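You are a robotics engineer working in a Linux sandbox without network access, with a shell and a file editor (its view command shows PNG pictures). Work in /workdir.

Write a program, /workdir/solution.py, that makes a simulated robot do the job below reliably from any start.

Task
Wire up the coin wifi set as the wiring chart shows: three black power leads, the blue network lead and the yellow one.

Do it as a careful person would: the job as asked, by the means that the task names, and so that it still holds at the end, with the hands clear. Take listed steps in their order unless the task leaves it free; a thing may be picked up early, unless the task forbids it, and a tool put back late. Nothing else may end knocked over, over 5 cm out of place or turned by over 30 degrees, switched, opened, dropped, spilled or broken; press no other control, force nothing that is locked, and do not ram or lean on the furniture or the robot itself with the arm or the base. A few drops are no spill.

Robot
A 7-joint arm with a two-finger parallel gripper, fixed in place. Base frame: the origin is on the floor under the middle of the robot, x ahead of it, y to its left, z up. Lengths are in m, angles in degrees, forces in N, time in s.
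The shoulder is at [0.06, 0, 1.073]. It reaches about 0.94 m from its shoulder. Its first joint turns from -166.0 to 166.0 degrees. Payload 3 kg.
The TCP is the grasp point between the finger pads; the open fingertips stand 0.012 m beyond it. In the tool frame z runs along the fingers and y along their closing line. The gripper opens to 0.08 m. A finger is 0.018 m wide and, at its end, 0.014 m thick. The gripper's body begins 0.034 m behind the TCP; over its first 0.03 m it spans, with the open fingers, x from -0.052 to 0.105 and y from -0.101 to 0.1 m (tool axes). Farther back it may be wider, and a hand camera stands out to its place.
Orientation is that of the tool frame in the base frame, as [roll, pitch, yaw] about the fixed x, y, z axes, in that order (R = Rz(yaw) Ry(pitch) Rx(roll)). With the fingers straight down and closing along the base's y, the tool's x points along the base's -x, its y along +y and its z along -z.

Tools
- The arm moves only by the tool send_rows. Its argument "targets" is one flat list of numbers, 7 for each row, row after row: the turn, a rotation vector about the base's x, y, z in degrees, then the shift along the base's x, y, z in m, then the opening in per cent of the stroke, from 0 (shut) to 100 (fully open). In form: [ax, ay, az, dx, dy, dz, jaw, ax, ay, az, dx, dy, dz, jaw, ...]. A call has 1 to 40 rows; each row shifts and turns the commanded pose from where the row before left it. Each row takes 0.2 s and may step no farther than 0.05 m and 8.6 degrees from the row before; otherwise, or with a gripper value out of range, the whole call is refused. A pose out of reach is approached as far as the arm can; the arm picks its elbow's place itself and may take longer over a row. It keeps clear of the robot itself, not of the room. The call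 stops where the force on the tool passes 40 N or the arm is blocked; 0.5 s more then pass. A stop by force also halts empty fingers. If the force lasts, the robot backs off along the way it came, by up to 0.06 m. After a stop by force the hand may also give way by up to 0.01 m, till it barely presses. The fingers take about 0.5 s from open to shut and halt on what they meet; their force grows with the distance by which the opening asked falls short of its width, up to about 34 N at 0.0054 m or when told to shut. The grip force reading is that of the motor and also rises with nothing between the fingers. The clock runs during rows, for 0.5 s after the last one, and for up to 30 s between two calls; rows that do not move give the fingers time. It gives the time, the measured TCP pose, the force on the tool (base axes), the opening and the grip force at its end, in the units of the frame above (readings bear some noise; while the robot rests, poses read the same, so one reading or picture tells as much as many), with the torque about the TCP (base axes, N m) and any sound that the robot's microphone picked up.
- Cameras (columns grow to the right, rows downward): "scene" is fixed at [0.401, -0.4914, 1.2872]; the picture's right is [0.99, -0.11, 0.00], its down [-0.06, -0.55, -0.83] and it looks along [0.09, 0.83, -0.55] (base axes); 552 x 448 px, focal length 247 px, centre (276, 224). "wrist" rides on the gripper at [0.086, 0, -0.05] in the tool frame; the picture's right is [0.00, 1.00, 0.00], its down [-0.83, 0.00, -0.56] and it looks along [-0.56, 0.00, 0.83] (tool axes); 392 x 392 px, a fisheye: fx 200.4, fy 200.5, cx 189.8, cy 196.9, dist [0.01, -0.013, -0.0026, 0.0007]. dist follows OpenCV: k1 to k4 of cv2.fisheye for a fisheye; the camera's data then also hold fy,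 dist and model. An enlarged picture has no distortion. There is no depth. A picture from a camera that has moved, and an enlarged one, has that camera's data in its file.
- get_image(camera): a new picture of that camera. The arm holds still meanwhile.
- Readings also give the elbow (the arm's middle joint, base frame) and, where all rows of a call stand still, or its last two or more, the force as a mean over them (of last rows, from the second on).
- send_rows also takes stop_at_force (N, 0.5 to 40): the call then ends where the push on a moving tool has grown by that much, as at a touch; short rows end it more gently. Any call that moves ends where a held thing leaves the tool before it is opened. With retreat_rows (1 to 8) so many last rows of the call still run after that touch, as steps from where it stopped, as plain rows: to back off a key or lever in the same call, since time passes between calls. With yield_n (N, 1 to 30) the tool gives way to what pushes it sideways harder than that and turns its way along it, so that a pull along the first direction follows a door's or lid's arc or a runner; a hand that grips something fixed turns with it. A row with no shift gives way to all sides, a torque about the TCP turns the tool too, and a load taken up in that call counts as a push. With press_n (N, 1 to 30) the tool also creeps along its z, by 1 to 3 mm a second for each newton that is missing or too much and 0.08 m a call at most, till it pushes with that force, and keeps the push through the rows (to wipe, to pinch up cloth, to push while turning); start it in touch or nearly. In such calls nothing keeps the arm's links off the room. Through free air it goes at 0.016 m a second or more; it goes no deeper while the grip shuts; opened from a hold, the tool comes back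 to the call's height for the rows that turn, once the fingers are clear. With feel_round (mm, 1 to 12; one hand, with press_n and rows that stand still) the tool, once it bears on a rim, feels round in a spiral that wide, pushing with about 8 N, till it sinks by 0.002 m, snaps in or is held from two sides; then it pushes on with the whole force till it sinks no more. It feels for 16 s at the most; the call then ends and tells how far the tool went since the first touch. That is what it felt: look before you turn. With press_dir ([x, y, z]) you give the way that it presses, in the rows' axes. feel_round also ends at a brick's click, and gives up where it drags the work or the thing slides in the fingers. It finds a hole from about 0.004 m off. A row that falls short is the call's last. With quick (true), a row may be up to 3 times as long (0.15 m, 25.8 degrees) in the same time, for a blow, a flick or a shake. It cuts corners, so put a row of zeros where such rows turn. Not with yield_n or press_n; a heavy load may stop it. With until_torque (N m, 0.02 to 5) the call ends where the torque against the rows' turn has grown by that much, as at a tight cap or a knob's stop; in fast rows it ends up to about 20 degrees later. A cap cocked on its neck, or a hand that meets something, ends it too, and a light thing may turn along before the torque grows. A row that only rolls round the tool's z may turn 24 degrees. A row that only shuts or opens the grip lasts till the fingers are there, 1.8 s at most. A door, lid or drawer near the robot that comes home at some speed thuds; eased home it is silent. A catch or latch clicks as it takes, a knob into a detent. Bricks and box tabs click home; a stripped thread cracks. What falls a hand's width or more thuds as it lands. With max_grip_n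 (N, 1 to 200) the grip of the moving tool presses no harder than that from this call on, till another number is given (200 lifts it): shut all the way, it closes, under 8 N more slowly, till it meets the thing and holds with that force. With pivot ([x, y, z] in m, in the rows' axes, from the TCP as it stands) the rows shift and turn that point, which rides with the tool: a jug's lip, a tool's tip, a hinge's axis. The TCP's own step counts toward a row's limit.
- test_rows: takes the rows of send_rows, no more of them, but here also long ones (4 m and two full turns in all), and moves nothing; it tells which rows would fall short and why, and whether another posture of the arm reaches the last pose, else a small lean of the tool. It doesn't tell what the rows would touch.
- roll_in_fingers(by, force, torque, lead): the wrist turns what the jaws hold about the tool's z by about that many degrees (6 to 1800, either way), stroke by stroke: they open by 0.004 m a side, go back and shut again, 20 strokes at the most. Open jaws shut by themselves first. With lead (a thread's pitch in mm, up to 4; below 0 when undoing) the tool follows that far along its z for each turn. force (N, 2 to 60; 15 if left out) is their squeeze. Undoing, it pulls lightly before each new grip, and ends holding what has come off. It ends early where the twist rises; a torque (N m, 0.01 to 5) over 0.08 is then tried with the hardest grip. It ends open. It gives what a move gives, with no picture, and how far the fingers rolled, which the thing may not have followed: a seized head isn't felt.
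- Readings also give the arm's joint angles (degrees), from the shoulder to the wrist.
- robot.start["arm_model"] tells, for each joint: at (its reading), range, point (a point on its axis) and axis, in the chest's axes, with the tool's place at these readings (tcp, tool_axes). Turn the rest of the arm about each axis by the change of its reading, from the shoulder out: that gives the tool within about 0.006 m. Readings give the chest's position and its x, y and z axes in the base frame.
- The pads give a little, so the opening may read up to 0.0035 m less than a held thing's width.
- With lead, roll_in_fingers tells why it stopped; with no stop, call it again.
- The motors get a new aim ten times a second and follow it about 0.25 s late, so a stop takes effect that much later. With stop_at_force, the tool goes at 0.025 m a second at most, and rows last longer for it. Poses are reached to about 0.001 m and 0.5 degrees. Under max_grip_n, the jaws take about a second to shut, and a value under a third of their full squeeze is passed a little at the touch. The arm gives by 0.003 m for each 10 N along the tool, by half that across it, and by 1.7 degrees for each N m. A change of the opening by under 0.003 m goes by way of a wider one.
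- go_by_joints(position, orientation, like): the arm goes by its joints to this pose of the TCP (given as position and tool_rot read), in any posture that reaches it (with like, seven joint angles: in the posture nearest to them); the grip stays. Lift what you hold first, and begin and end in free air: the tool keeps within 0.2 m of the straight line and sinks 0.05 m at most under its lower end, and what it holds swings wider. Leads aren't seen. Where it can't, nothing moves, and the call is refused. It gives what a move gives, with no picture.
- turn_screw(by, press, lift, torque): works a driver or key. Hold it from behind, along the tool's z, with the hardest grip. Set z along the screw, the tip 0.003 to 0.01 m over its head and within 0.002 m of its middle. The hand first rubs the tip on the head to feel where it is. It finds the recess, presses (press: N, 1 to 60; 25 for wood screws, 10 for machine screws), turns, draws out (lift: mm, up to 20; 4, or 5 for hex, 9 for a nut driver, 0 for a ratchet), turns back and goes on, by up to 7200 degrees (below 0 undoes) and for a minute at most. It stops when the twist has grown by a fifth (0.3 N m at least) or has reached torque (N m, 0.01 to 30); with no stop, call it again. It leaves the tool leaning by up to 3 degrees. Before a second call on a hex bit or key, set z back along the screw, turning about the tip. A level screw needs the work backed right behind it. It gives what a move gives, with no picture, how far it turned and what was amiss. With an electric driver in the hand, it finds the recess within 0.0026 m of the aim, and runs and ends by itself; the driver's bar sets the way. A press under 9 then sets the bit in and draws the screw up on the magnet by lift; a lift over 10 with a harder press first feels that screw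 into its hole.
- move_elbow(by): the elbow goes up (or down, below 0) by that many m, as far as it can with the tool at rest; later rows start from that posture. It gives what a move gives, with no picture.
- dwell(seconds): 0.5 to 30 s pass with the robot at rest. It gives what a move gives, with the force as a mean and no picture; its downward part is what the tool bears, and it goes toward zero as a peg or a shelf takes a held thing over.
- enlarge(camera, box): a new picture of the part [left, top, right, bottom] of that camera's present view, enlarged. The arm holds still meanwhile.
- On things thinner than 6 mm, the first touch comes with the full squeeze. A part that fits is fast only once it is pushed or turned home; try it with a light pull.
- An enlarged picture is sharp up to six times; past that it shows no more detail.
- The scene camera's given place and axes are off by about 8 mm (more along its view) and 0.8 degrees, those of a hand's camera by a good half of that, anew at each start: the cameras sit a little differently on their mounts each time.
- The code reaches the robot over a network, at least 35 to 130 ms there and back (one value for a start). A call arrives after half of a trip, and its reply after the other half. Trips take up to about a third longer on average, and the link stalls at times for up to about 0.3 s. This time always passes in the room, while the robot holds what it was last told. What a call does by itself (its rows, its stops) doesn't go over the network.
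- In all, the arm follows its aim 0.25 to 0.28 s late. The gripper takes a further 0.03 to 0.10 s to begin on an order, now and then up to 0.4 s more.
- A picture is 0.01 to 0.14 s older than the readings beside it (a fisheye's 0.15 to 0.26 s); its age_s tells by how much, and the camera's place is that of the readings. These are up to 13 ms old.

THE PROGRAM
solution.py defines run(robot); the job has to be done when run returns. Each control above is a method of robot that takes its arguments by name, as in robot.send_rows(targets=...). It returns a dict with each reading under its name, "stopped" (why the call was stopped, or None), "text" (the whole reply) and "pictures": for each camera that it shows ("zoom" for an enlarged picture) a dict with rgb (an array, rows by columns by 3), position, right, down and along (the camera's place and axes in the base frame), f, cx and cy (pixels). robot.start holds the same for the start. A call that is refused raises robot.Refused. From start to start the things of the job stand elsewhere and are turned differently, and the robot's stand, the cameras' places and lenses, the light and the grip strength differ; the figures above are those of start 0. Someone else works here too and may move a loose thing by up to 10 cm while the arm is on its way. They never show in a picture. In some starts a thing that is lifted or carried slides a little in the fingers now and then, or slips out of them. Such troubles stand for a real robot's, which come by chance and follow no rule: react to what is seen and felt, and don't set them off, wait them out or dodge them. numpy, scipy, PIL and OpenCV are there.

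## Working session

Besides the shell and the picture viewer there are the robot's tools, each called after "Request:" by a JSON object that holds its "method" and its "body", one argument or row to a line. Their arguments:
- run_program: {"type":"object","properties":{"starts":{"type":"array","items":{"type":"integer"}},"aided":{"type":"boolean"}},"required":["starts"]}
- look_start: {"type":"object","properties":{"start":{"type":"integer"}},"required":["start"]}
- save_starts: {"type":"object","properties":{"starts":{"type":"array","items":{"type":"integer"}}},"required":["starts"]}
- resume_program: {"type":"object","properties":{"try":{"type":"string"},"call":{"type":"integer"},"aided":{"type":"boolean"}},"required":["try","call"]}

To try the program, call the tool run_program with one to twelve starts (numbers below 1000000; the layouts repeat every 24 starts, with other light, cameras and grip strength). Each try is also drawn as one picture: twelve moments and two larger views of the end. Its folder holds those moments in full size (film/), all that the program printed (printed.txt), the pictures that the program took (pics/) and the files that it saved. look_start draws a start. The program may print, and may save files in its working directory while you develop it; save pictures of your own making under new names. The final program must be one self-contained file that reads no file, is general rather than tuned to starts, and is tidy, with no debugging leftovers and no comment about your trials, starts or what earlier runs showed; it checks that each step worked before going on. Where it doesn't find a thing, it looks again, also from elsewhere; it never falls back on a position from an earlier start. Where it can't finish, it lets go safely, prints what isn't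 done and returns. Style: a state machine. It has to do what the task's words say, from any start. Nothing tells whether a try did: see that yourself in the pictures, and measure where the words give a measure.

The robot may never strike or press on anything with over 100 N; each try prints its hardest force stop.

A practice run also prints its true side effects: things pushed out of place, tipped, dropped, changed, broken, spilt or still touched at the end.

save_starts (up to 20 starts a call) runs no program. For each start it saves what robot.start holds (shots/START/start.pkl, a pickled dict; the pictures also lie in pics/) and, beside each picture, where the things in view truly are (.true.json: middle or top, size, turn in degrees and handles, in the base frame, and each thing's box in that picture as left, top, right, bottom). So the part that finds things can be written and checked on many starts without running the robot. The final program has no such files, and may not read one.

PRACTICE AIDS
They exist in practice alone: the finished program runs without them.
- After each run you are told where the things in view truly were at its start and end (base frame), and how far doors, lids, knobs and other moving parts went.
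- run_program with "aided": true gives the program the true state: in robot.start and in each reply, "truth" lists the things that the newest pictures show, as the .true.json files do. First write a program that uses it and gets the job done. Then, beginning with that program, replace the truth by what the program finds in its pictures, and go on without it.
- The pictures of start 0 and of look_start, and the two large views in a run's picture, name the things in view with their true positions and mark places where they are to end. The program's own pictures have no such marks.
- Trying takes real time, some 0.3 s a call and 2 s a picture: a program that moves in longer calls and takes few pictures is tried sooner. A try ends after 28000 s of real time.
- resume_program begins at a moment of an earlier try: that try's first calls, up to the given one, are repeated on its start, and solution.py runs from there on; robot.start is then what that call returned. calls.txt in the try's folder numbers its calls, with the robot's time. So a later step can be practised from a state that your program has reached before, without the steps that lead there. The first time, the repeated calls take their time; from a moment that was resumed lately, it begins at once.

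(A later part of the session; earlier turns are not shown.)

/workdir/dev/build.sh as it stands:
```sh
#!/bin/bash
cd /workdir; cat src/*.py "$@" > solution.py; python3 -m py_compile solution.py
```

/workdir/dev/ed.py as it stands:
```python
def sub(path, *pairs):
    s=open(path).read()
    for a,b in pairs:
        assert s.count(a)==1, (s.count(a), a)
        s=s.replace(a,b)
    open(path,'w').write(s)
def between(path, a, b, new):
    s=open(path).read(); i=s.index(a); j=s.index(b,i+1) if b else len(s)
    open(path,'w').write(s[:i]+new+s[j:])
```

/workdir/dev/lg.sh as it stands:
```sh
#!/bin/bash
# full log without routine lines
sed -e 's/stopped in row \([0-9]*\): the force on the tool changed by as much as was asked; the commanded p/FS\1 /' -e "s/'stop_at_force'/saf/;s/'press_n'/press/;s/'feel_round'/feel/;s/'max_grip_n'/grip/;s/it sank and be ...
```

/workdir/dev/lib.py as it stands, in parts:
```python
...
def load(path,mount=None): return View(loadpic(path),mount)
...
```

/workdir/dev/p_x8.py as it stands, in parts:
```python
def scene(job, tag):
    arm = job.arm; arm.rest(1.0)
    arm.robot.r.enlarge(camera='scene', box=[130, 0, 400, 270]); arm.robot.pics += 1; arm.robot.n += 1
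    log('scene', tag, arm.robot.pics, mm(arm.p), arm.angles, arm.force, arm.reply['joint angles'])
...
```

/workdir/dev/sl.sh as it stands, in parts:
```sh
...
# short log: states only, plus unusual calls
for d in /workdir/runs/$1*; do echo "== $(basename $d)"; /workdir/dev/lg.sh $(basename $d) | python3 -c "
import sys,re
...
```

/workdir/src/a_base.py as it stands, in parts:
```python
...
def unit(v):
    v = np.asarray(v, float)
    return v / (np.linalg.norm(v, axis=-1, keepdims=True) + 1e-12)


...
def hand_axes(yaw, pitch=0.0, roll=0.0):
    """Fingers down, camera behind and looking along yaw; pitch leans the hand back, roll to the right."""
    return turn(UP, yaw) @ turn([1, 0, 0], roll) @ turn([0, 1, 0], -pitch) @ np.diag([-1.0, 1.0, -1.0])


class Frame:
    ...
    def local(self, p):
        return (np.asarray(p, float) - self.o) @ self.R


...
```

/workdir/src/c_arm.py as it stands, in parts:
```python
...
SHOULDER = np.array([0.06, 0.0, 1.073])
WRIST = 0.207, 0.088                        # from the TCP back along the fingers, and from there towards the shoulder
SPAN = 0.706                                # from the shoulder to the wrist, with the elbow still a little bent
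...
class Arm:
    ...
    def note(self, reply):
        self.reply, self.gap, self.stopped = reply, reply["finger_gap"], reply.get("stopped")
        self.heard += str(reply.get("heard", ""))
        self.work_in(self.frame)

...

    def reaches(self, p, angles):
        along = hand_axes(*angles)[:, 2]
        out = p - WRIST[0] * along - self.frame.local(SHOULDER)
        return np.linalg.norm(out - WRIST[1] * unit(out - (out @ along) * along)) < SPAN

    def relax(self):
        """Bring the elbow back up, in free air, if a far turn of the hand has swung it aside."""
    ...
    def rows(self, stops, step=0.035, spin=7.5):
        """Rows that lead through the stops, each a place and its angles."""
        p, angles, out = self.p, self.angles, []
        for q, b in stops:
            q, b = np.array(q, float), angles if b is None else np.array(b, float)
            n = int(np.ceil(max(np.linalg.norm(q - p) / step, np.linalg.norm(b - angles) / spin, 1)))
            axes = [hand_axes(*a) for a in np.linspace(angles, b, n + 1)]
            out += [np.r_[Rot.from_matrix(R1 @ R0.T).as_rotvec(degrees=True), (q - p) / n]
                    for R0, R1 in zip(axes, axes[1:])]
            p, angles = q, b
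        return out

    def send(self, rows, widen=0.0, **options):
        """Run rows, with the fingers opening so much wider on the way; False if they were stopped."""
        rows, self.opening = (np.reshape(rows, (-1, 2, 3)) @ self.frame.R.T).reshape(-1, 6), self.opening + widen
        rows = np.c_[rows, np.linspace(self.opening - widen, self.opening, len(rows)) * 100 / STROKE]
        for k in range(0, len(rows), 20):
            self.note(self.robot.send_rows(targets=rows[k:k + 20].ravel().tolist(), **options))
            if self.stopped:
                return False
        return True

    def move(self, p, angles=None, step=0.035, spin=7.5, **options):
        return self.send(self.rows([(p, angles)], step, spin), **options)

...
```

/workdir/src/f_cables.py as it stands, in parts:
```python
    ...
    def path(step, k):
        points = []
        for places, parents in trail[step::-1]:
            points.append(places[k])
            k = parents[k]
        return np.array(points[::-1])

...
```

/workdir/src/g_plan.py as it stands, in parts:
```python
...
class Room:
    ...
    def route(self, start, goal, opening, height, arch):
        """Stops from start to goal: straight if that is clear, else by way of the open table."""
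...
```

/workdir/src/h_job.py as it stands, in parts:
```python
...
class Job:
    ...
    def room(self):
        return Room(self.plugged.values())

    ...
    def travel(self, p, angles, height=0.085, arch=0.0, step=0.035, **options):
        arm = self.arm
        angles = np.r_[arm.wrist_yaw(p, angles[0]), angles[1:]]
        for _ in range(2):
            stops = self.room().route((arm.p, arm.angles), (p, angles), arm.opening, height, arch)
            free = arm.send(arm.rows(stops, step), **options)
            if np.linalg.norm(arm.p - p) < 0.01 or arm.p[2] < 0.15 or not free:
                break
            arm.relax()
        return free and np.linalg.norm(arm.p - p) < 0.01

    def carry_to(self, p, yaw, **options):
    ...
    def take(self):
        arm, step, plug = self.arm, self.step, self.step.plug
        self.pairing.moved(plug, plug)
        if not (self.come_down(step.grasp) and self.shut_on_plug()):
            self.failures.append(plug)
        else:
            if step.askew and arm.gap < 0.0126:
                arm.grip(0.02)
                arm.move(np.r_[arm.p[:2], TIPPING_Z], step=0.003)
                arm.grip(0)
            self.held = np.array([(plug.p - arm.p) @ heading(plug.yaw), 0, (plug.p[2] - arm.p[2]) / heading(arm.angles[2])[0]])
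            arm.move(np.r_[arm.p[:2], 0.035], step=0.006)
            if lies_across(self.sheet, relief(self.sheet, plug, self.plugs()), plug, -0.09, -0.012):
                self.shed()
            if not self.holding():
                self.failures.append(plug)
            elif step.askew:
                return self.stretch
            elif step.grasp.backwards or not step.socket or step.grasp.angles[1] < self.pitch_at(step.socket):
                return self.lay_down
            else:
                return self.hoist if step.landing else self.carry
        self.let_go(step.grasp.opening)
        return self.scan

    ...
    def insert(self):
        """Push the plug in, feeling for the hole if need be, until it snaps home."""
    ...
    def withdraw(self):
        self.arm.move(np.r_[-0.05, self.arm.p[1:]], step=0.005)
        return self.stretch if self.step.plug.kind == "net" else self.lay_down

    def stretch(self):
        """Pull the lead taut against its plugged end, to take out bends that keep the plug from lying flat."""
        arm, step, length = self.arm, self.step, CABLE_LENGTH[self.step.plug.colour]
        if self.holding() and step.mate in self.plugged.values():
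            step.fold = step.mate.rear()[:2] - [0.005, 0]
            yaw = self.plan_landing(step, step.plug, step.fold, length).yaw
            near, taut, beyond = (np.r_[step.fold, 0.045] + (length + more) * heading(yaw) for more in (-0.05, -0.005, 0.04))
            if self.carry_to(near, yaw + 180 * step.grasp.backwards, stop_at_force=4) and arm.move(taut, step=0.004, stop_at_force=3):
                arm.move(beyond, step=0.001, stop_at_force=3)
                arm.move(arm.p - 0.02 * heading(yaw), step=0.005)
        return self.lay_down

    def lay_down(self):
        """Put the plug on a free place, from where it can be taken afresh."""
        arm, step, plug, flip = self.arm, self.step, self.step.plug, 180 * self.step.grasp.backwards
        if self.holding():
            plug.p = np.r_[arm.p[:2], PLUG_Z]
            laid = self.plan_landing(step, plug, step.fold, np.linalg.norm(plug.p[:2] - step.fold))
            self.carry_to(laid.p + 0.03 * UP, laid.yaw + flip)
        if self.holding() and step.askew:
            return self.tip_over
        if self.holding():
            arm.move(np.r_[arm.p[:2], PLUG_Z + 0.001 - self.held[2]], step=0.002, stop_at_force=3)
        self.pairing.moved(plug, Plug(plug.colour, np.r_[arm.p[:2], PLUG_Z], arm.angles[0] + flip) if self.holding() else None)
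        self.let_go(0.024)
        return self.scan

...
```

```bash
cd /workdir && dev/lg.sh 025_start28 | cut -c1-260 | grep -n -B6 -A6 -e short | head -80; grep -h -o 'j \[.*\]' runs/02[12]*/log.txt | awk -F'[][,]' '{print int($4/10)*10}' | sort -n | uniq -c
```

```text
27-       173 send {grip: 8} [-180.9  414.3   14.2] F [ 0.   0.1 -0.5] 0.0117  
28-       174 send {grip: 200} [-180.9  414.3   14.2] F [ 0.4 -0.  -0.1] 0.0116  
29-       177 send {grip: 200} [-182.3  413.2   21. ] F [0.2 0.1 0.8] 0.0111  
30-      SHED [-182.2  413.3  120.6] [30.5 54.9 -0.1]
31-180 214s/239 take > stretch gap 0.0111 held [  2.2   0.  -15. ]
32-       181 send {saf: 4} [-284.9  723.3  149.8] F [ 1.  -0.7 -0.5] 0.0111  
33:       182 short [-305.8  791.    61.9] [-179.9, 0.4, -12.5] [94.8, 89.5, 65.4, 24.7, -67.0, 80.0, -50.0] clock: 234.7 position: [-0.1933, 0.7634, 0.8025] tool_rot: [-179.9, 0.4, -12.5] contact_force: [-0.6, -0.3, -0.6] ft_torque: [0.03, -0.02, 0.0] finger_gap
34-182 235s/262 stretch > lay_down at [-305.8  791.    61.9] [122.5   0.4  -0.1]
35-184 240s/269 lay_down > tip_over to blu(-160,570,123|-3.97) at [-161.3  571.3]
36-       186 send {saf: 2.5} [-160.9  569.    21.5] F [ 0.1  0.2 -0.8] 0.0111 FS16 o 
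37-       187 send {grip: 200} [-161.2  568.9   22.2] F [0.4 0.6 1.9] 0.0161  
38:       188 short [-161.2  568.9   22.1] [155.2, 0.1, -11.6] [83.5, 82.3, 16.9, 27.8, -12.1, 95.2, -77.4] clock: 248.5 position: [0.066, 0.7087, 0.7627] tool_rot: [155.2, 0.1, -11.6] contact_force: [0.6, 0.5, 2.0] ft_torque: [-0.04, 0.02, 0.0] finger_gap: 0.016
39-       189 send {grip: 200} [-161.2  568.9   22.1] F [0.8 0.6 1.8] 0.0161  
40-191 252s/284 tip_over > scan at [-161.7  569.8   74.5] [123.4   0.1  24.8]
41-204 258s/296 sort_out > choose bla(-42,196,-70|0.73) bla(-80,182,-70|0.70) bla(-207,131,-111|0.66) bla(-245,145,-111|0.64) bla(-212,60,97|0.53) blu(-168,567,134|0.89) yel(-199,-54,-136|0.95) yel(-154,-67,-85|0.89)  margin 12.9 SIDE [[-168.8, 567.0]] RAISED [([
42-208 269s/301 approach > take blu(-169,567,134|0.89) -> timer NET IN cost 0.0  roll 0 z 13.6
43-       214 send {saf: 3} [-167.1  565.1   15.1] F [-0.4 -0.1 -0.4] 0.0234  
44-       215 send {saf: 3} [-167.1  566.1   11.9] F [ 0.2 -0.1  0.5] 0.0234  
--
70-       269 send {saf: 4} [-323.5  785.7   44.1] F [ 0.3 -1.3 -0.3] 0.0109  
71-       270 send {saf: 3} [-329.   792.1   46. ] F [-0.5  0.2 -0.3] 0.0109 FS4 os 
72-270 391s/420 stretch > lay_down at [-329.   792.1   46. ] [125.5   0.3  -0.2]
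73-272 397s/427 lay_down > tip_over to blu(-160,570,123|-4.19) at [-157.2  570.2]
74-       274 send {saf: 2.5} [-159.9  566.8   26.2] F [-0.6  0.4 -0.9] 0.0109  
75-       275 send {grip: 200} [-159.3  566.7   26.7] F [-0.4 -0.8 -0.6] 0.0158  
76:       276 short [-159.4  567.1   26.9] [155.1, -0.1, -11.2] [83.2, 82.5, 17.8, 27.0, -13.3, 96.2, -77.7] clock: 404.5 position: [0.0685, 0.7087, 0.7675] tool_rot: [155.1, -0.1, -11.2] contact_force: [-0.5, 0.6, -0.3] ft_torque: [-0.01, -0.01, 0.03] finger_gap
77-       277 send {grip: 200} [-159.4  567.    26.8] F [ 0.1 -0.2  0.2] 0.0158  
78-279 408s/436 tip_over > scan at [-159.4  567.    74.8] [123.6  -0.1  24.9]
79-292 414s/447 sort_out > choose bla(-43,196,-70|0.72) bla(-80,182,-70|0.69) bla(-245,145,-111|0.65) bla(-207,132,-111|0.64) bla(-212,60,97|0.54) blu(-165,564,123|0.86) yel(-199,-54,-136|0.95) yel(-154,-67,-85|0.89)  margin 12.9 SIDE [[-165.2, 563.4]] RAISED [([
80-296 425s/452 approach > take blu(-166,564,123|0.86) -> timer NET IN cost 0.0  roll 0 z 13.6
81-       302 send {saf: 3} [-163.4  560.5   13.2] F [-0.6 -0.5  0.3] 0.0227  
82-       303 send {saf: 3} [-164.7  562.3   13.4] F [-0.1 -0.5  0.1] 0.0227  
--
104-       350 send {grip: 8} [-232.   574.5   12.9] F [-0.5 -0.4  0.5] 0.0118  
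105-       351 send {grip: 200} [-232.   574.5   12.9] F [-0.2  0.5  0. ] 0.0116  
106-       354 send {grip: 200} [-231.7  574.3   20.4] F [-0.  -0.8  0. ] 0.0113  
107-355 530s/545 take > stretch gap 0.0113 held [  3.2   0.  -14.4]
108-       356 send {saf: 4} [-308.6  791.9   61.2] F [ 0.1 -0.6 -0.9] 0.0113  
109-       357 send {saf: 4} [-309.9  791.6   46.2] F [-0.1  0.1 -0.2] 0.0113  
110:       358 short [-309.7  791.3   46.2] [180.0, 0.0, -11.6] [106.6, 79.9, 6.6, 30.2, -6.9, 70.0, -58.3] clock: 546.6 position: [-0.1963, 0.7609, 0.7868] tool_rot: [180.0, 0.0, -11.6] contact_force: [0.1, -1.3, 0.5] ft_torque: [-0.02, 0.03, -0.01] finger_gap: 0
111-       359 send {saf: 3} [-308.6  804.8   12.6] F [ -7.4 -18.9 -22.3] 0.0113 stopped in row 6: the force on the tool passed its limit at 179 N (the readings are from a 
112-       360 send {} [-298.1  818.3   36. ] F [ -4.2 -10.5  -9.4] 0.0113 stopped in row 1: the force on the tool passed its limit at 158 N (the readings are from a 
113-360 549s/570 stretch > lay_down at [-298.1  818.3   36. ] [112.7   6.4  -8.9]
114:       361 short [-294.1  813.2   73. ] [-170.6, 5.7, -20.7] [108.3, 92.5, 5.0, 6.2, -6.8, 70.5, -49.6] clock: 550.5 position: [-0.2007, 0.7874, 0.8136] tool_rot: [-170.6, 5.7, -20.7] contact_force: [0.0, 0.4, 0.0] ft_torque: [0.01, 0.01, 0.01] finger_gap: 0.0
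115:       362 short [-290.7  809.2   65.5] [-170.8, 5.4, -20.4] [107.8, 93.3, 8.7, 5.8, -10.6, 70.4, -50.0] clock: 551.3 position: [-0.1955, 0.787, 0.8061] tool_rot: [-170.8, 5.4, -20.4] contact_force: [0.4, -1.3, 0.0] ft_torque: [0.01, -0.04, 0.03] finger_gap: 0
116-362 551s/573 lay_down > tip_over to blu(-160,570,123|-4.26) at [-290.7  809.2]
117:       364 short [-294.4  802.1   62. ] [-177.7, 4.3, -21.0] [105.1, 82.6, 10.0, 24.3, -8.4, 69.0, -50.2] clock: 554.5 position: [-0.1931, 0.7793, 0.8026] tool_rot: [-177.7, 4.3, -21.0] contact_force: [-0.3, -0.8, -0.6] ft_torque: [-0.02, 0.02, 0.03] finger_ga
118:       365 short [-300.7  787.2   54.9] [177.0, 3.9, -21.2] [103.9, 78.7, 9.0, 31.5, -4.1, 70.1, -51.8] clock: 558.1 position: [-0.187, 0.7644, 0.7955] tool_rot: [177.0, 3.9, -21.2] contact_force: [-0.3, 0.6, 0.0] ft_torque: [0.02, -0.03, 0.02] finger_gap: 0.0
119-       366 send {grip: 200} [-301.7  786.4   54.8] F [ 0.7 -1.  -0.3] 0.0164  
120:       367 short [-298.   785.9   54.9] [176.8, 3.8, -21.2] [104.6, 82.1, 7.5, 25.1, -2.6, 73.2, -52.5] clock: 560.5 position: [-0.1842, 0.7653, 0.7955] tool_rot: [176.8, 3.8, -21.2] contact_force: [-0.6, 0.7, -0.5] ft_torque: [-0.03, -0.02, -0.01] finger_gap:
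121-       368 send {grip: 200} [-298.   785.9   55.1] F [ 0.3 -0.1  0.2] 0.0164  
122-370 564s/589 tip_over > scan at [-298.3  786.    75.6] [114.    3.8   3.2]
123-       373 go_b {'position': [0.4338, 0.4358, 1.1077], 'orientation': [179.7, -25.9, -135.0], 'like': [49.37922214965521, 0, 0, 100, 0, 100, np.float64(4.510263655163811)]} [-94.1 116.1 366.9] F [-0.4 -0.6 -0.6] 0.0802  
124-385 572s/604 sort_out > choose bla(-43,195,-70|0.72) bla(-80,182,-70|0.68) bla(-207,131,-111|0.64) bla(-245,145,-111|0.64) bla(-212,60,97|0.54) yel(-199,-54,-136|0.95) yel(-155,-67,-85|0.89)  margin 12.9 RAISED [([-313.8, 423.5, -285.6], 14), ([-199.3, -54.6, 
125-385 572s/604 choose > scan 
126-398 581s/617 sort_out > choose bla(-80,181,-70|0.72) bla(-43,196,-70|0.70) bla(-245,145,-111|0.65) bla(-207,132,-110|0.65) bla(-212,59,97|0.50) yel(-199,-54,-135|0.96) yel(-155,-67,-86|0.90)  margin 12.9 RAISED [([-313.8, 423.5, -285.6], 14), ([-199.3, -54.6, 
      3 -30
      4 -20
     14 -10
     36 0
      4 10
      1 30
      3 140
```

```bash
cd /workdir && cp -r src old/src_e && cat > /tmp/e1.py <<'EOF'
import sys; sys.path.insert(0,'/workdir/dev')
from ed import *
sub('src/c_arm.py',
('''    def reaches(self, p, angles):
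        along = hand_axes(*angles)[:, 2]
        out = p - WRIST[0] * along - self.frame.local(SHOULDER)
        return np.linalg.norm(out - WRIST[1] * unit(out - (out @ along) * along)) < SPAN
''','''    def reaches(self, p, angles, more=0.0):
        along = hand_axes(*angles)[:, 2]
        out = p - WRIST[0] * along - self.frame.local(SHOULDER)
        return np.linalg.norm(out - WRIST[1] * unit(out - (out @ along) * along)) < SPAN + more
'''),
('''        """Rows that lead through the stops, each a place and its angles."""''',
 '''        """Rows that lead through the stops, each a place and its angles, without ever stretching the arm out."""'''),
('''            n = int(np.ceil(max(np.linalg.norm(q - p) / step''','''            while not self.reaches(q, b, 0.009):
                q += 0.002 * unit(self.frame.local(SHOULDER) - q)
            n = int(np.ceil(max(np.linalg.norm(q - p) / step'''),
('''on the way; False if they were stopped."""''','''on the way; False if they were stopped or fell short."""'''),
('''            self.note(self.robot.send_rows(targets=rows[k:k + 20].ravel().tolist(), **options))
            if self.stopped:
''','''            aim = self.p + rows[k:k + 20, 3:6].sum(0) @ self.frame.R
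            self.note(self.robot.send_rows(targets=rows[k:k + 20].ravel().tolist(), **options))
            if self.stopped or np.linalg.norm(aim - self.p) > 0.015:
'''))
sub('src/h_job.py',
('''        for _ in range(2):
            stops = self.room().route((arm.p, arm.angles), (p, angles), arm.opening, height, arch)
            free = arm.send(arm.rows(stops, step), **options)
            if np.linalg.norm(arm.p - p) < 0.01 or arm.p[2] < 0.15 or not free:
                break
            arm.relax()
        return free and np.linalg.norm(arm.p - p) < 0.01
''','''        for _ in range(3):
            stops = self.room().route((arm.p, arm.angles), (p, angles), arm.opening, height, arch)
            if arm.send(arm.rows(stops, step), **options) or arm.stopped:
                break
            arm.move(np.r_[min(arm.p[0], -0.1), arm.p[1], max(arm.p[2], 0.13)], stop_at_force=5)
            if arm.p[2] > 0.08:
                arm.relax()
        return not arm.stopped and np.linalg.norm(arm.p - p) < 0.01
'''),
('''                return self.stretch
''','''                return self.lay_down
'''),
('''        return self.stretch if self.step.plug.kind == "net" else self.lay_down
''','''        return self.lay_down
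'''))
between('src/h_job.py','    def stretch(self):','    def lay_down(self):','')
EOF
python3 /tmp/e1.py && dev/build.sh dev/p_run.py && cat > /tmp/c.py <<'EOF'
exec(open('/workdir/dev/lib.py').read())
for s in range(24):
    d=pickle.load(open(f'/workdir/shots/{s}/start.pkl','rb'))
    if s==0:
        print(d.keys()); print(glob.glob(f'/workdir/shots/{s}/pics/*')); print(json.load(open(glob.glob(f'/workdir/shots/{s}/pics/*scene.true.json')[0])))
EOF
python3 /tmp/c.py | cut -c1-3000
```

```text
dict_keys(['stopped', 'text', 'clock', 'position', 'tool_rot', 'contact_force', 'ft_torque', 'finger_gap', 'grip_force', 'joint angles', 'elbow', 'chest position', 'chest axes', 'pictures', 'arm_model'])
['/workdir/shots/0/pics/000_wrist.true.json', '/workdir/shots/0/pics/000_scene.png', '/workdir/shots/0/pics/000_wrist.json', '/workdir/shots/0/pics/000_scene.json', '/workdir/shots/0/pics/000_scene.true.json', '/workdir/shots/0/pics/000_wrist.png']
{'time_s': 0.0, 'things': [{'name': 'power lead', 'centre': [0.35, 0.571, 0.742], 'corners': [[0.467, 0.485, 0.746], [0.267, 0.664, 0.742], [0.248, 0.641, 0.742], [0.432, 0.465, 0.746]], 'top_z': 0.746, 'box': [219, 190, 266, 207]}, {'name': 'power plug', 'centre': [0.443, 0.447, 0.746], 'size': [0.012, 0.012, 0.046], 'yaw': -149.0, 'tilt': 90, 'foot_top_z': [0.74, 0.752]}, {'name': 'power plug', 'centre': [0.477, 0.467, 0.746], 'size': [0.012, 0.012, 0.046], 'yaw': -149.0, 'tilt': 90, 'foot_top_z': [0.74, 0.752]}, {'name': 'power lead', 'centre': [0.536, 0.285, 0.744], 'corners': [[0.651, 0.238, 0.742], [0.424, 0.369, 0.746], [0.404, 0.336, 0.746], [0.642, 0.213, 0.744]], 'top_z': 0.748, 'box': [254, 218, 322, 238]}, {'name': 'power plug', 'centre': [0.385, 0.346, 0.746], 'size': [0.012, 0.012, 0.046], 'yaw': 63.0, 'tilt': 90, 'foot_top_z':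 [0.739, 0.753]}, {'name': 'power plug', 'centre': [0.406, 0.38, 0.746], 'size': [0.012, 0.012, 0.046], 'yaw': 58.0, 'tilt': 90, 'foot_top_z': [0.739, 0.753]}, {'name': 'power lead', 'centre': [0.151, 0.391, 0.68], 'corners': [[0.252, 0.387, 0.746], [0.093, 0.416, 0.58], [0.076, 0.388, 0.594], [0.26, 0.349, 0.746]], 'top_z': 0.747, 'box': [180, 218, 216, 248]}, {'name': 'power plug', 'centre': [0.28, 0.343, 0.746], 'size': [0.012, 0.012, 0.046], 'yaw': 73.0, 'tilt': 90, 'foot_top_z': [0.739, 0.753]}, {'name': 'power plug', 'centre': [0.273, 0.386, 0.746], 'size': [0.012, 0.012, 0.046], 'yaw': 86.0, 'tilt': 90, 'foot_top_z': [0.738, 0.754]}, {'name': 'blue network lead', 'centre': [0.248, 0.555, 0.742], 'corners': [[0.356, 0.473, 0.746], [0.171, 0.651, 0.742], [0.153, 0.635, 0.742], [0.327, 0.445, 0.746]], 'top_z': 0.746, 'box': [199, 192, 241, 210]}, {'name': 'blue network plug', 'centre': [0.344, 0.429, 0.746], 'size': [0.015, 0.012, 0.05], 'yaw': -136.0, 'tilt': 90, 'foot_top_z': [0.74, 0.752], 'box': [234, 209, 244, 215]}, {'name': 'blue network plug', 'centre': [0.372, 0.457, 0.746], 'size': [0.015, 0.012, 0.05], 'yaw': -136.0, 'tilt': 90, 'foot_top_z': [0.74, 0.752], 'box': [241, 206, 250, 211]}, {'name': 'yellow network lead', 'centre': [0.555, 0.286, 0.744], 'corners': [[0.545, 0.374, 0.746], [0.492, 0.361, 0.747], [0.566, 0.212, 0.742], [0.599, 0.226, 0.743]], 'top_z': 0.747, 'box': [275, 216, 308, 240]}, {'name': 'yellow network plug', 'centre': [0.481, 0.381, 0.746], 'size': [0.015, 0.012, 0.05], 'yaw': 29.0, 'tilt': 88, 'foot_top_z': [0.74, 0.753], 'box': [267, 213, 275, 219]}, {'name': 'yellow network plug', 'centre': [0.534, 0.394, 0.746], 'size': [0.015, 0.012, 0.05], 'yaw': 28.0, 'tilt': 90, 'foot_top_z': [0.74, 0.752], 'box': [279, 210, 287, 217]}]}
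```

Request:
{"method": "run_program", "body": {
  "starts": [32,35,37,34,38,39,40,42,43,44,45,47],
  "aided": true
}}

```text
start 32: the program ran to its end; ended at 634 s after 523 calls; force stops 0; side effects: none; picture: runs/026_start32/film.png
truly, at the start (base frame, m): power lead middle [0.56, 0.326, 0.742]; power plug middle [0.523, 0.169, 0.746], turned 174.0 degrees; power plug middle [0.563, 0.165, 0.746], turned 174.0 degrees; power lead middle [0.53, -0.206, 0.742]; power plug middle [0.436, -0.074, 0.746], turned 30.0 degrees; power plug middle [0.459, -0.062, 0.746], turned 29.0 degrees; power lead middle [0.488, 0.179, 0.745]; power plug middle [0.407, 0.042, 0.746], turned 158.0 degrees; power plug middle [0.445, 0.027, 0.746], turned 158.0 degrees; blue network lead middle [0.399, 0.317, 0.742]; blue network plug middle [0.418, 0.16, 0.746], turned -166.0 degrees; blue network plug middle [0.457, 0.169, 0.746], turned -166.0 degrees; yellow network lead middle [0.539, -0.079, 0.743]; yellow network plug middle [0.513, 0.031, 0.746], turned 4.0 degrees; yellow network plug middle [0.553, 0.035, 0.746], turned 3.0 degrees
truly, at the end (base frame, m): power lead middle [0.528, 0.291, 0.754]; power plug middle [0.596, 0.11, 0.765], turned -90.0 degrees; power plug middle [0.596, 0.385, 0.765], turned -90.0 degrees; power lead middle [0.522, -0.077, 0.77]; power plug middle [0.596, 0.16, 0.766], turned 91.0 degrees; power plug middle [0.596, -0.298, 0.766], turned -90.0 degrees; power lead middle [0.448, 0.126, 0.749]; power plug middle [0.596, -0.005, 0.767], turned -90.0 degrees; power plug middle [0.596, 0.21, 0.766], turned -90.0 degrees; blue network lead middle [0.482, 0.124, 0.753]; blue network plug middle [0.598, -0.065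, 0.766], turned -90.0 degrees; blue network plug middle [0.598, 0.325, 0.766], turned -89.0 degrees; yellow network lead middle [0.544, -0.13, 0.767]; yellow network plug middle [0.598, -0.242, 0.766], turned 90.0 degrees; yellow network plug middle [0.598, -0.125, 0.766], turned -90.0 degrees
plugged 10 tries [4, 2, 2, 2, 2]

start 35: the program ran to its end; ended at 864 s after 683 calls; force stops 7, the hardest at 42 N; side effects: none; picture: runs/026_start35/film.png
truly, at the start (base frame, m): power lead middle [0.137, 0.555, 0.746]; power plug middle [0.267, 0.464, 0.746], turned 52.0 degrees; power plug middle [0.288, 0.5, 0.746], turned 68.0 degrees; power lead middle [0.442, 0.25, 0.742]; power plug middle [0.348, 0.381, 0.746], turned 29.0 degrees; power plug middle [0.383, 0.4, 0.746], turned 29.0 degrees; power lead middle [0.204, 0.378, 0.742]; power plug middle [0.312, 0.276, 0.746], turned -148.0 degrees; power plug middle [0.346, 0.297, 0.746], turned -148.0 degrees; blue network lead middle [0.081, 0.568, 0.743]; blue network plug middle [0.166, 0.43, 0.746], turned -141.0 degrees; blue network plug middle [0.175, 0.45, 0.746], turned -141.0 degrees; yellow network lead middle [0.487, 0.212, 0.744]; yellow network plug middle [0.409, 0.295, 0.746], turned 34.0 degrees; yellow network plug middle [0.443, 0.317, 0.746], turned 34.0 degrees
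truly, at the end (base frame, m): power lead middle [0.195, 0.472, 0.749]; power plug middle [0.379, 0.464, 0.765], turned 135.0 degrees; power plug middle [0.185, 0.658, 0.766], turned 136.0 degrees; power lead middle [0.441, 0.272, 0.751]; power plug middle [0.344, 0.499, 0.766], turned -42.0 degrees; power plug middle [0.668, 0.176, 0.766], turned -45.0 degrees; power lead middle [0.289, 0.345, 0.748]; power plug middle [0.46, 0.383, 0.766], turned -45.0 degrees; power plug middle [0.308, 0.535, 0.766], turned -45.0 degrees; blue network lead middle [0.166, 0.457, 0.748]; blue network plug middle [0.336, 0.298, 0.749], turned -145.0 degrees; blue network plug middle [0.228, 0.617, 0.765], turned -45.0 degrees; yellow network lead middle [0.486, 0.211, 0.744]; yellow network plug middle [0.409, 0.295, 0.746], turned 33.0 degrees; yellow network plug middle [0.443, 0.317, 0.746], turned 34.0 degrees
STUCK
plugged 7 tries [2, 2, 2, 12, 0]

start 37: the program ran to its end; ended at 838 s after 671 calls; force stops 0; side effects: lead power c a on the floor; lead power c b on the floor; picture: runs/026_start37/film.png
truly, at the start (base frame, m): power lead middle [0.25, 0.675, 0.742]; power plug middle [0.315, 0.527, 0.746], turned -149.0 degrees; power plug middle [0.35, 0.548, 0.746], turned -149.0 degrees; power lead middle [0.527, 0.338, 0.742]; power plug middle [0.367, 0.365, 0.746], turned 66.0 degrees; power plug middle [0.377, 0.38, 0.746], turned 87.0 degrees; power lead middle [0.136, 0.471, 0.742]; power plug middle [0.258, 0.365, 0.746], turned -124.0 degrees; power plug middle [0.28, 0.399, 0.746], turned -124.0 degrees; blue network lead middle [0.207, 0.57, 0.742]; blue network plug middle [0.294, 0.438, 0.746], turned -139.0 degrees;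 blue network plug middle [0.325, 0.464, 0.746], turned -139.0 degrees; yellow network lead middle [0.529, 0.411, 0.743]; yellow network plug middle [0.468, 0.472, 0.746], turned 24.0 degrees; yellow network plug middle [0.42, 0.47, 0.746], turned 67.0 degrees
truly, at the end (base frame, m): power lead middle [0.441, 0.407, 0.752]; power plug middle [0.379, 0.604, 0.766], turned -42.0 degrees; power plug middle [0.53, 0.452, 0.766], turned -44.0 degrees; power lead middle [0.461, 0.271, 0.746]; power plug middle [0.579, 0.083, 0.748], turned -107.0 degrees; power plug middle [0.268, 0.28, 0.729], turned 116.0 degrees; power lead middle [0.306, 0.493, 0.003]; blue network lead middle [0.358, 0.466, 0.752]; blue network plug middle [0.575, 0.412, 0.766], turned -45.0 degrees; blue network plug middle [0.299, 0.688, 0.765], turned -45.0 degrees; yellow network lead middle [0.599, 0.23, 0.756]; yellow network plug middle [0.703, 0.116, 0.748], turned -130.0 degrees; yellow network plug middle [0.617, 0.37, 0.766], turned -45.0 degrees
STUCK
plugged 5 tries [6, 0, 2, 2, 5]

start 34: the program ran to its end; ended at 636 s after 504 calls; force stops 1, the hardest at 40 N; side effects: none; picture: runs/026_start34/film.png
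truly, at the start (base frame, m): power lead middle [0.261, 0.566, 0.743]; power lead middle [0.426, 0.288, 0.744]; power plug middle [0.293, 0.38, 0.746], turned 47.0 degrees; power plug middle [0.321, 0.412, 0.746], turned 50.0 degrees; power lead middle [0.114, 0.374, 0.697]; power plug middle [0.243, 0.301, 0.746], turned 69.0 degrees; power plug middle [0.247, 0.34, 0.746], turned 75.0 degrees; blue network lead middle [0.136, 0.614, 0.743]; blue network plug middle [0.219, 0.477, 0.746], turned -142.0 degrees; blue network plug middle [0.246, 0.503, 0.746], turned -137.0 degrees; yellow network lead middle [0.479, 0.273, 0.744]; yellow network plug middle [0.422, 0.378, 0.746], turned 13.0 degrees; yellow network plug middle [0.468, 0.38, 0.746], turned 29.0 degrees
truly, at the end (base frame, m): power lead middle [0.253, 0.54, 0.767]; power plug middle [0.185, 0.729, 0.766], turned -45.0 degrees; power plug middle [0.46, 0.453, 0.767], turned 139.0 degrees; power lead middle [0.428, 0.344, 0.755]; power plug middle [0.343, 0.567, 0.766], turned -42.0 degrees; power plug middle [0.665, 0.247, 0.766], turned -50.0 degrees; power lead middle [0.165, 0.437, 0.672]; power plug middle [0.308, 0.605, 0.766], turned 133.0 degrees; blue network lead middle [0.223, 0.574, 0.742]; blue network plug middle [0.237, 0.44, 0.746], turned -134.0 degrees; blue network plug middle [0.364, 0.45, 0.746], turned -138.0 degrees; yellow network lead middle [0.452, 0.302, 0.745]; yellow network plug middle [0.536, 0.361, 0.747], turned -31.0 degrees; yellow network plug middle [0.551, 0.342, 0.746], turned -68.0 degrees
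STUCK
plugged 5 tries [2, 6, 3, 0, 0]

start 38: the program ran to its end; ended at 605 s after 495 calls; force stops 0; side effects: none; picture: runs/026_start38/film.png
truly, at the start (base frame, m): power lead middle [0.348, 0.641, 0.743]; power plug middle [0.445, 0.512, 0.746], turned -137.0 degrees; power plug middle [0.476, 0.54, 0.746], turned -135.0 degrees; power lead middle [0.451, 0.277, 0.742]; power plug middle [0.336, 0.391, 0.746], turned 38.0 degrees; power plug middle [0.368, 0.415, 0.746], turned 38.0 degrees; power lead middle [0.116, 0.638, 0.742]; power plug middle [0.204, 0.502, 0.746], turned -140.0 degrees; power plug middle [0.235, 0.528, 0.746], turned -140.0 degrees; blue network lead middle [0.296, 0.653, 0.744]; blue network plug middle [0.318, 0.499, 0.746], turned -163.0 degrees; blue network plug middle [0.362, 0.505, 0.746], turned -159.0 degrees; yellow network lead middle [0.625, 0.395, 0.743]; yellow network plug middle [0.523, 0.445, 0.746], turned 53.0 degrees; yellow network plug middle [0.547, 0.477, 0.746], turned 53.0 degrees
truly, at the end (base frame, m): power lead middle [0.359, 0.531, 0.749]; power plug middle [0.379, 0.676, 0.766], turned -44.0 degrees; power plug middle [0.531, 0.524, 0.766], turned -45.0 degrees; power lead middle [0.507, 0.41, 0.75]; power plug middle [0.414, 0.641, 0.766], turned -45.0 degrees; power plug middle [0.738, 0.317, 0.766], turned -45.0 degrees; power lead middle [0.247, 0.607, 0.749]; power plug middle [0.45, 0.606, 0.766], turned -45.0 degrees; power plug middle [0.255, 0.8, 0.766], turned -45.0 degrees; blue network lead middle [0.37, 0.554, 0.756]; blue network plug middle [0.299, 0.759, 0.766], turned -45.0 degrees; blue network plug middle [0.575, 0.483, 0.766], turned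 -45.0 degrees; yellow network lead middle [0.595, 0.372, 0.751]; yellow network plug middle [0.7, 0.358, 0.765], turned -45.0 degrees; yellow network plug middle [0.617, 0.441, 0.766], turned -45.0 degrees
plugged 10 tries [2, 2, 2, 3, 2]

start 39: the program ran to its end; ended at 938 s after 717 calls; force stops 0; side effects: none; picture: runs/026_start39/film.png
truly, at the start (base frame, m): power lead middle [0.25, 0.595, 0.742]; power plug middle [0.357, 0.475, 0.746], turned -131.0 degrees; power plug middle [0.384, 0.505, 0.746], turned -131.0 degrees; power lead middle [0.45, 0.298, 0.742]; power plug middle [0.311, 0.356, 0.746], turned 81.0 degrees; power plug middle [0.318, 0.395, 0.746], turned 81.0 degrees; power lead middle [-0.009, 0.568, 0.743]; power plug middle [0.101, 0.454, 0.746], turned -130.0 degrees; power plug middle [0.126, 0.481, 0.746], turned -116.0 degrees; blue network lead middle [0.02, 0.622, 0.743]; blue network plug middle [0.155, 0.544, 0.746], turned -122.0 degrees; blue network plug middle [0.173, 0.579, 0.746], turned -108.0 degrees; yellow network lead middle [0.506, 0.361, 0.743]; yellow network plug middle [0.396, 0.391, 0.746], turned 65.0 degrees; yellow network plug middle [0.413, 0.427, 0.746], turned 65.0 degrees
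truly, at the end (base frame, m): power lead middle [0.237, 0.545, 0.747]; power plug middle [0.273, 0.641, 0.766], turned -45.0 degrees; power plug middle [0.425, 0.489, 0.766], turned -45.0 degrees; power lead middle [0.416, 0.389, 0.756]; power plug middle [0.631, 0.282, 0.766], turned -48.0 degrees; power plug middle [0.309, 0.605, 0.766], turned -44.0 degrees; power lead middle [0.157, 0.562, 0.749]; power plug middle [0.343, 0.57, 0.766], turned -46.0 degrees; power plug middle [0.149, 0.764, 0.766], turned -45.0 degrees; blue network lead middle [0.237, 0.517, 0.752]; blue network plug middle [0.468, 0.448, 0.766], turned -47.0 degrees; blue network plug middle [0.193, 0.723, 0.766], turned -45.0 degrees; yellow network lead middle [0.502, 0.292, 0.769]; yellow network plug middle [0.511, 0.405, 0.766], turned -45.0 degrees; yellow network plug middle [0.594, 0.322, 0.766], turned -45.0 degrees
plugged 10 tries [4, 2, 2, 7, 4]

start 40: the program ran to its end; ended at 689 s after 530 calls; force stops 0; side effects: none; picture: runs/026_start40/film.png
truly, at the start (base frame, m): power lead middle [0.136, 0.722, 0.742]; power plug middle [0.196, 0.572, 0.746], turned -151.0 degrees; power plug middle [0.231, 0.592, 0.746], turned -151.0 degrees; power lead middle [0.458, 0.218, 0.742]; power plug middle [0.352, 0.34, 0.746], turned 34.0 degrees; power plug middle [0.385, 0.362, 0.746], turned 34.0 degrees; power lead middle [0.174, 0.547, 0.745]; power plug middle [0.308, 0.46, 0.746], turned -114.0 degrees; power plug middle [0.324, 0.497, 0.746], turned -114.0 degrees; blue network lead middle [0.08, 0.563, 0.742]; blue network plug middle [0.207, 0.468, 0.746], turned -119.0 degrees; blue network plug middle [0.227, 0.503, 0.746], turned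 -119.0 degrees; yellow network lead middle [0.481, 0.318, 0.743]; yellow network plug middle [0.417, 0.412, 0.746], turned 24.0 degrees; yellow network plug middle [0.453, 0.429, 0.746], turned 24.0 degrees
truly, at the end (base frame, m): power lead middle [0.189, 0.594, 0.753]; power plug middle [0.343, 0.57, 0.765], turned -47.0 degrees; power plug middle [0.149, 0.765, 0.766], turned -45.0 degrees; power lead middle [0.402, 0.373, 0.751]; power plug middle [0.308, 0.605, 0.766], turned -44.0 degrees; power plug middle [0.632, 0.282, 0.766], turned -45.0 degrees; power lead middle [0.226, 0.478, 0.747]; power plug middle [0.425, 0.489, 0.765], turned -46.0 degrees; power plug middle [0.273, 0.641, 0.766], turned -45.0 degrees; blue network lead middle [0.263, 0.52, 0.757]; blue network plug middle [0.193, 0.723, 0.766], turned -45.0 degrees; blue network plug middle [0.468, 0.448, 0.767], turned -46.0 degrees; yellow network lead middle [0.474, 0.29, 0.751]; yellow network plug middle [0.511, 0.405, 0.766], turned -45.0 degrees; yellow network plug middle [0.594, 0.323, 0.766], turned -45.0 degrees
plugged 10 tries [2, 3, 2, 3, 2]

start 42: the program ran to its end; ended at 871 s after 692 calls; force stops 0; side effects: none; picture: runs/026_start42/film.png
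truly, at the start (base frame, m): power lead middle [0.201, 0.644, 0.742]; power plug middle [0.282, 0.504, 0.746], turned -142.0 degrees; power plug middle [0.314, 0.528, 0.746], turned -142.0 degrees; power lead middle [0.425, 0.262, 0.742]; power plug middle [0.306, 0.37, 0.746], turned 41.0 degrees; power plug middle [0.336, 0.396, 0.746], turned 41.0 degrees; power lead middle [0.123, 0.534, 0.743]; power plug middle [0.199, 0.391, 0.746], turned -146.0 degrees; power plug middle [0.227, 0.414, 0.746], turned -138.0 degrees; blue network lead middle [0.087, 0.625, 0.743]; blue network plug middle [0.193, 0.511, 0.746], turned -130.0 degrees; blue network plug middle [0.221, 0.536, 0.746], turned -131.0 degrees; yellow network lead middle [0.484, 0.365, 0.743]; yellow network plug middle [0.381, 0.414, 0.746], turned 55.0 degrees; yellow network plug middle [0.404, 0.446, 0.746], turned 55.0 degrees
truly, at the end (base frame, m): power lead middle [0.135, 0.648, 0.751]; power plug middle [0.308, 0.606, 0.766], turned -45.0 degrees; power plug middle [0.114, 0.8, 0.766], turned -45.0 degrees; power lead middle [0.368, 0.411, 0.748]; power plug middle [0.273, 0.641, 0.766], turned -44.0 degrees; power plug middle [0.597, 0.317, 0.766], turned -46.0 degrees; power lead middle [0.19, 0.523, 0.758]; power plug middle [0.389, 0.524, 0.766], turned -46.0 degrees; power plug middle [0.237, 0.676, 0.766], turned -44.0 degrees; blue network lead middle [0.077, 0.582, 0.754]; blue network plug middle [0.157, 0.759, 0.767], turned -45.0 degrees; blue network plug middle [0.207, 0.379, 0.747], turned 83.0 degrees; yellow network lead middle [0.473, 0.34, 0.745]; yellow network plug middle [0.345, 0.314, 0.746], turned 88.0 degrees; yellow network plug middle [0.403, 0.446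, 0.746], turned 50.0 degrees
STUCK
plugged 7 tries [2, 2, 2, 12, 0]

start 43: the program ran to its end; ended at 668 s after 535 calls; force stops 0; side effects: none; picture: runs/026_start43/film.png
truly, at the start (base frame, m): power lead middle [0.205, 0.652, 0.743]; power plug middle [0.282, 0.515, 0.746], turned -148.0 degrees; power plug middle [0.317, 0.537, 0.746], turned -148.0 degrees; power lead middle [0.457, 0.309, 0.742]; power plug middle [0.298, 0.338, 0.746], turned 73.0 degrees; power plug middle [0.31, 0.376, 0.746], turned 73.0 degrees; power lead middle [-0.025, 0.589, 0.742]; power plug middle [0.095, 0.481, 0.746], turned -125.0 degrees; power plug middle [0.118, 0.514, 0.746], turned -125.0 degrees; blue network lead middle [0.147, 0.611, 0.742]; blue network plug middle [0.197, 0.46, 0.746], turned -154.0 degrees; blue network plug middle [0.233, 0.478, 0.746], turned -154.0 degrees; yellow network lead middle [0.494, 0.388, 0.743]; yellow network plug middle [0.393, 0.432, 0.746], turned 64.0 degrees; yellow network plug middle [0.411, 0.468, 0.746], turned 64.0 degrees
truly, at the end (base frame, m): power lead middle [0.254, 0.485, 0.75]; power plug middle [0.273, 0.641, 0.766], turned -44.0 degrees; power plug middle [0.425, 0.489, 0.765], turned -47.0 degrees; power lead middle [0.417, 0.373, 0.756]; power plug middle [0.632, 0.282, 0.766], turned -45.0 degrees; power plug middle [0.309, 0.605, 0.766], turned -45.0 degrees; power lead middle [0.14, 0.571, 0.748]; power plug middle [0.344, 0.57, 0.765], turned -46.0 degrees; power plug middle [0.149, 0.764, 0.766], turned -45.0 degrees; blue network lead middle [0.256, 0.507, 0.752]; blue network plug middle [0.469, 0.447, 0.766], turned -45.0 degrees; blue network plug middle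 [0.193, 0.723, 0.766], turned -45.0 degrees; yellow network lead middle [0.471, 0.293, 0.752]; yellow network plug middle [0.511, 0.405, 0.766], turned -45.0 degrees; yellow network plug middle [0.594, 0.322, 0.766], turned -45.0 degrees
plugged 10 tries [2, 2, 3, 2, 3]

start 44: the program ran to its end; ended at 609 s after 481 calls; force stops 0; side effects: none; picture: runs/026_start44/film.png
truly, at the start (base frame, m): power lead middle [0.179, 0.665, 0.742]; power plug middle [0.271, 0.539, 0.746], turned -149.0 degrees; power plug middle [0.306, 0.56, 0.746], turned -149.0 degrees; power lead middle [0.408, 0.215, 0.742]; power plug middle [0.331, 0.357, 0.746], turned 21.0 degrees; power plug middle [0.368, 0.372, 0.746], turned 21.0 degrees; power lead middle [0.123, 0.508, 0.742]; power plug middle [0.214, 0.393, 0.746], turned -160.0 degrees; power plug middle [0.252, 0.407, 0.746], turned -160.0 degrees; blue network lead middle [0.114, 0.646, 0.742]; blue network plug middle [0.173, 0.51, 0.746], turned -168.0 degrees; blue network plug middle [0.213, 0.518, 0.746], turned -168.0 degrees; yellow network lead middle [0.444, 0.417, 0.743]; yellow network plug middle [0.336, 0.453, 0.746], turned 61.0 degrees; yellow network plug middle [0.355, 0.488, 0.746], turned 61.0 degrees
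truly, at the end (base frame, m): power lead middle [0.242, 0.57, 0.758]; power plug middle [0.344, 0.57, 0.766], turned -45.0 degrees; power plug middle [0.149, 0.764, 0.766], turned -44.0 degrees; power lead middle [0.4, 0.374, 0.752]; power plug middle [0.308, 0.605, 0.766], turned -44.0 degrees; power plug middle [0.632, 0.282, 0.765], turned -46.0 degrees; power lead middle [0.282, 0.444, 0.751]; power plug middle [0.425, 0.489, 0.766], turned -45.0 degrees; power plug middle [0.273, 0.641, 0.766], turned -45.0 degrees; blue network lead middle [0.29, 0.511, 0.76]; blue network plug middle [0.469, 0.448, 0.766], turned -45.0 degrees; blue network plug middle [0.193, 0.723, 0.766], turned -44.0 degrees; yellow network lead middle [0.465, 0.355, 0.761]; yellow network plug middle [0.511, 0.405, 0.766], turned -45.0 degrees; yellow network plug middle [0.593, 0.323, 0.767], turned -46.0 degrees
plugged 10 tries [2, 2, 2, 2, 2]

start 45: the program ran to its end; ended at 775 s after 636 calls; force stops 1, the hardest at 40 N; side effects: none; picture: runs/026_start45/film.png
truly, at the start (base frame, m): power lead middle [0.272, 0.558, 0.742]; power plug middle [0.381, 0.438, 0.746], turned -130.0 degrees; power plug middle [0.407, 0.469, 0.746], turned -130.0 degrees; power lead middle [0.394, 0.156, 0.742]; power plug middle [0.299, 0.287, 0.746], turned 29.0 degrees; power plug middle [0.334, 0.306, 0.746], turned 29.0 degrees; power lead middle [0.047, 0.498, 0.742]; power plug middle [0.163, 0.384, 0.746], turned -127.0 degrees; power plug middle [0.187, 0.417, 0.746], turned -127.0 degrees; blue network lead middle [0.152, 0.598, 0.742]; blue network plug middle [0.23, 0.461, 0.746], turned -143.0 degrees; blue network plug middle [0.262, 0.485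, 0.746], turned -143.0 degrees; yellow network lead middle [0.531, 0.236, 0.743]; yellow network plug middle [0.429, 0.287, 0.746], turned 53.0 degrees; yellow network plug middle [0.453, 0.319, 0.746], turned 53.0 degrees
truly, at the end (base frame, m): power lead middle [0.317, 0.481, 0.763]; power plug middle [0.344, 0.57, 0.765], turned -45.0 degrees; power plug middle [0.494, 0.417, 0.766], turned -48.0 degrees; power lead middle [0.476, 0.302, 0.749]; power plug middle [0.379, 0.534, 0.765], turned -44.0 degrees; power plug middle [0.703, 0.211, 0.766], turned -46.0 degrees; power lead middle [0.216, 0.494, 0.753]; power plug middle [0.414, 0.499, 0.766], turned -44.0 degrees; power plug middle [0.22, 0.694, 0.765], turned -45.0 degrees; blue network lead middle [0.313, 0.436, 0.75]; blue network plug middle [0.539, 0.377, 0.765], turned -45.0 degrees; blue network plug middle [0.264, 0.653, 0.766], turned -45.0 degrees; yellow network lead middle [0.544, 0.219, 0.751]; yellow network plug middle [0.582, 0.334, 0.766], turned -45.0 degrees; yellow network plug middle [0.665, 0.252, 0.766], turned -45.0 degrees
plugged 10 tries [2, 4, 2, 4, 3]

start 47: the program ran to its end; ended at 662 s after 556 calls; force stops 0; side effects: none; picture: runs/026_start47/film.png
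truly, at the start (base frame, m): power lead middle [0.358, 0.589, 0.742]; power plug middle [0.492, 0.495, 0.746], turned -100.0 degrees; power plug middle [0.499, 0.534, 0.746], turned -100.0 degrees; power lead middle [0.48, 0.216, 0.741]; power plug middle [0.435, 0.371, 0.746], turned 9.0 degrees; power plug middle [0.474, 0.377, 0.746], turned 9.0 degrees; power lead middle [0.178, 0.503, 0.742]; power plug middle [0.297, 0.394, 0.746], turned -125.0 degrees; power plug middle [0.32, 0.427, 0.746], turned -125.0 degrees; blue network lead middle [0.146, 0.64, 0.742]; blue network plug middle [0.275, 0.548, 0.746], turned -118.0 degrees; blue network plug middle [0.294, 0.584, 0.746], turned -118.0 degrees; yellow network lead middle [0.525, 0.452, 0.743]; yellow network plug middle [0.412, 0.45, 0.746], turned 81.0 degrees; yellow network plug middle [0.418, 0.489, 0.746], turned 81.0 degrees
truly, at the end (base frame, m): power lead middle [0.36, 0.54, 0.751]; power plug middle [0.565, 0.49, 0.766], turned -49.0 degrees; power plug middle [0.414, 0.641, 0.766], turned -46.0 degrees; power lead middle [0.542, 0.391, 0.749]; power plug middle [0.449, 0.606, 0.766], turned -46.0 degrees; power plug middle [0.773, 0.282, 0.766], turned -46.0 degrees; power lead middle [0.284, 0.569, 0.748]; power plug middle [0.485, 0.57, 0.766], turned -45.0 degrees; power plug middle [0.29, 0.764, 0.765], turned -44.0 degrees; blue network lead middle [0.404, 0.52, 0.752]; blue network plug middle [0.334, 0.724, 0.766], turned -45.0 degrees; blue network plug middle [0.61, 0.448, 0.766], turned -45.0 degrees; yellow network lead middle [0.623, 0.296, 0.757]; yellow network plug middle [0.653, 0.405, 0.766], turned -45.0 degrees; yellow network plug middle [0.735, 0.323, 0.766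], turned -45.0 degrees
plugged 10 tries [2, 2, 4, 3, 3]
```

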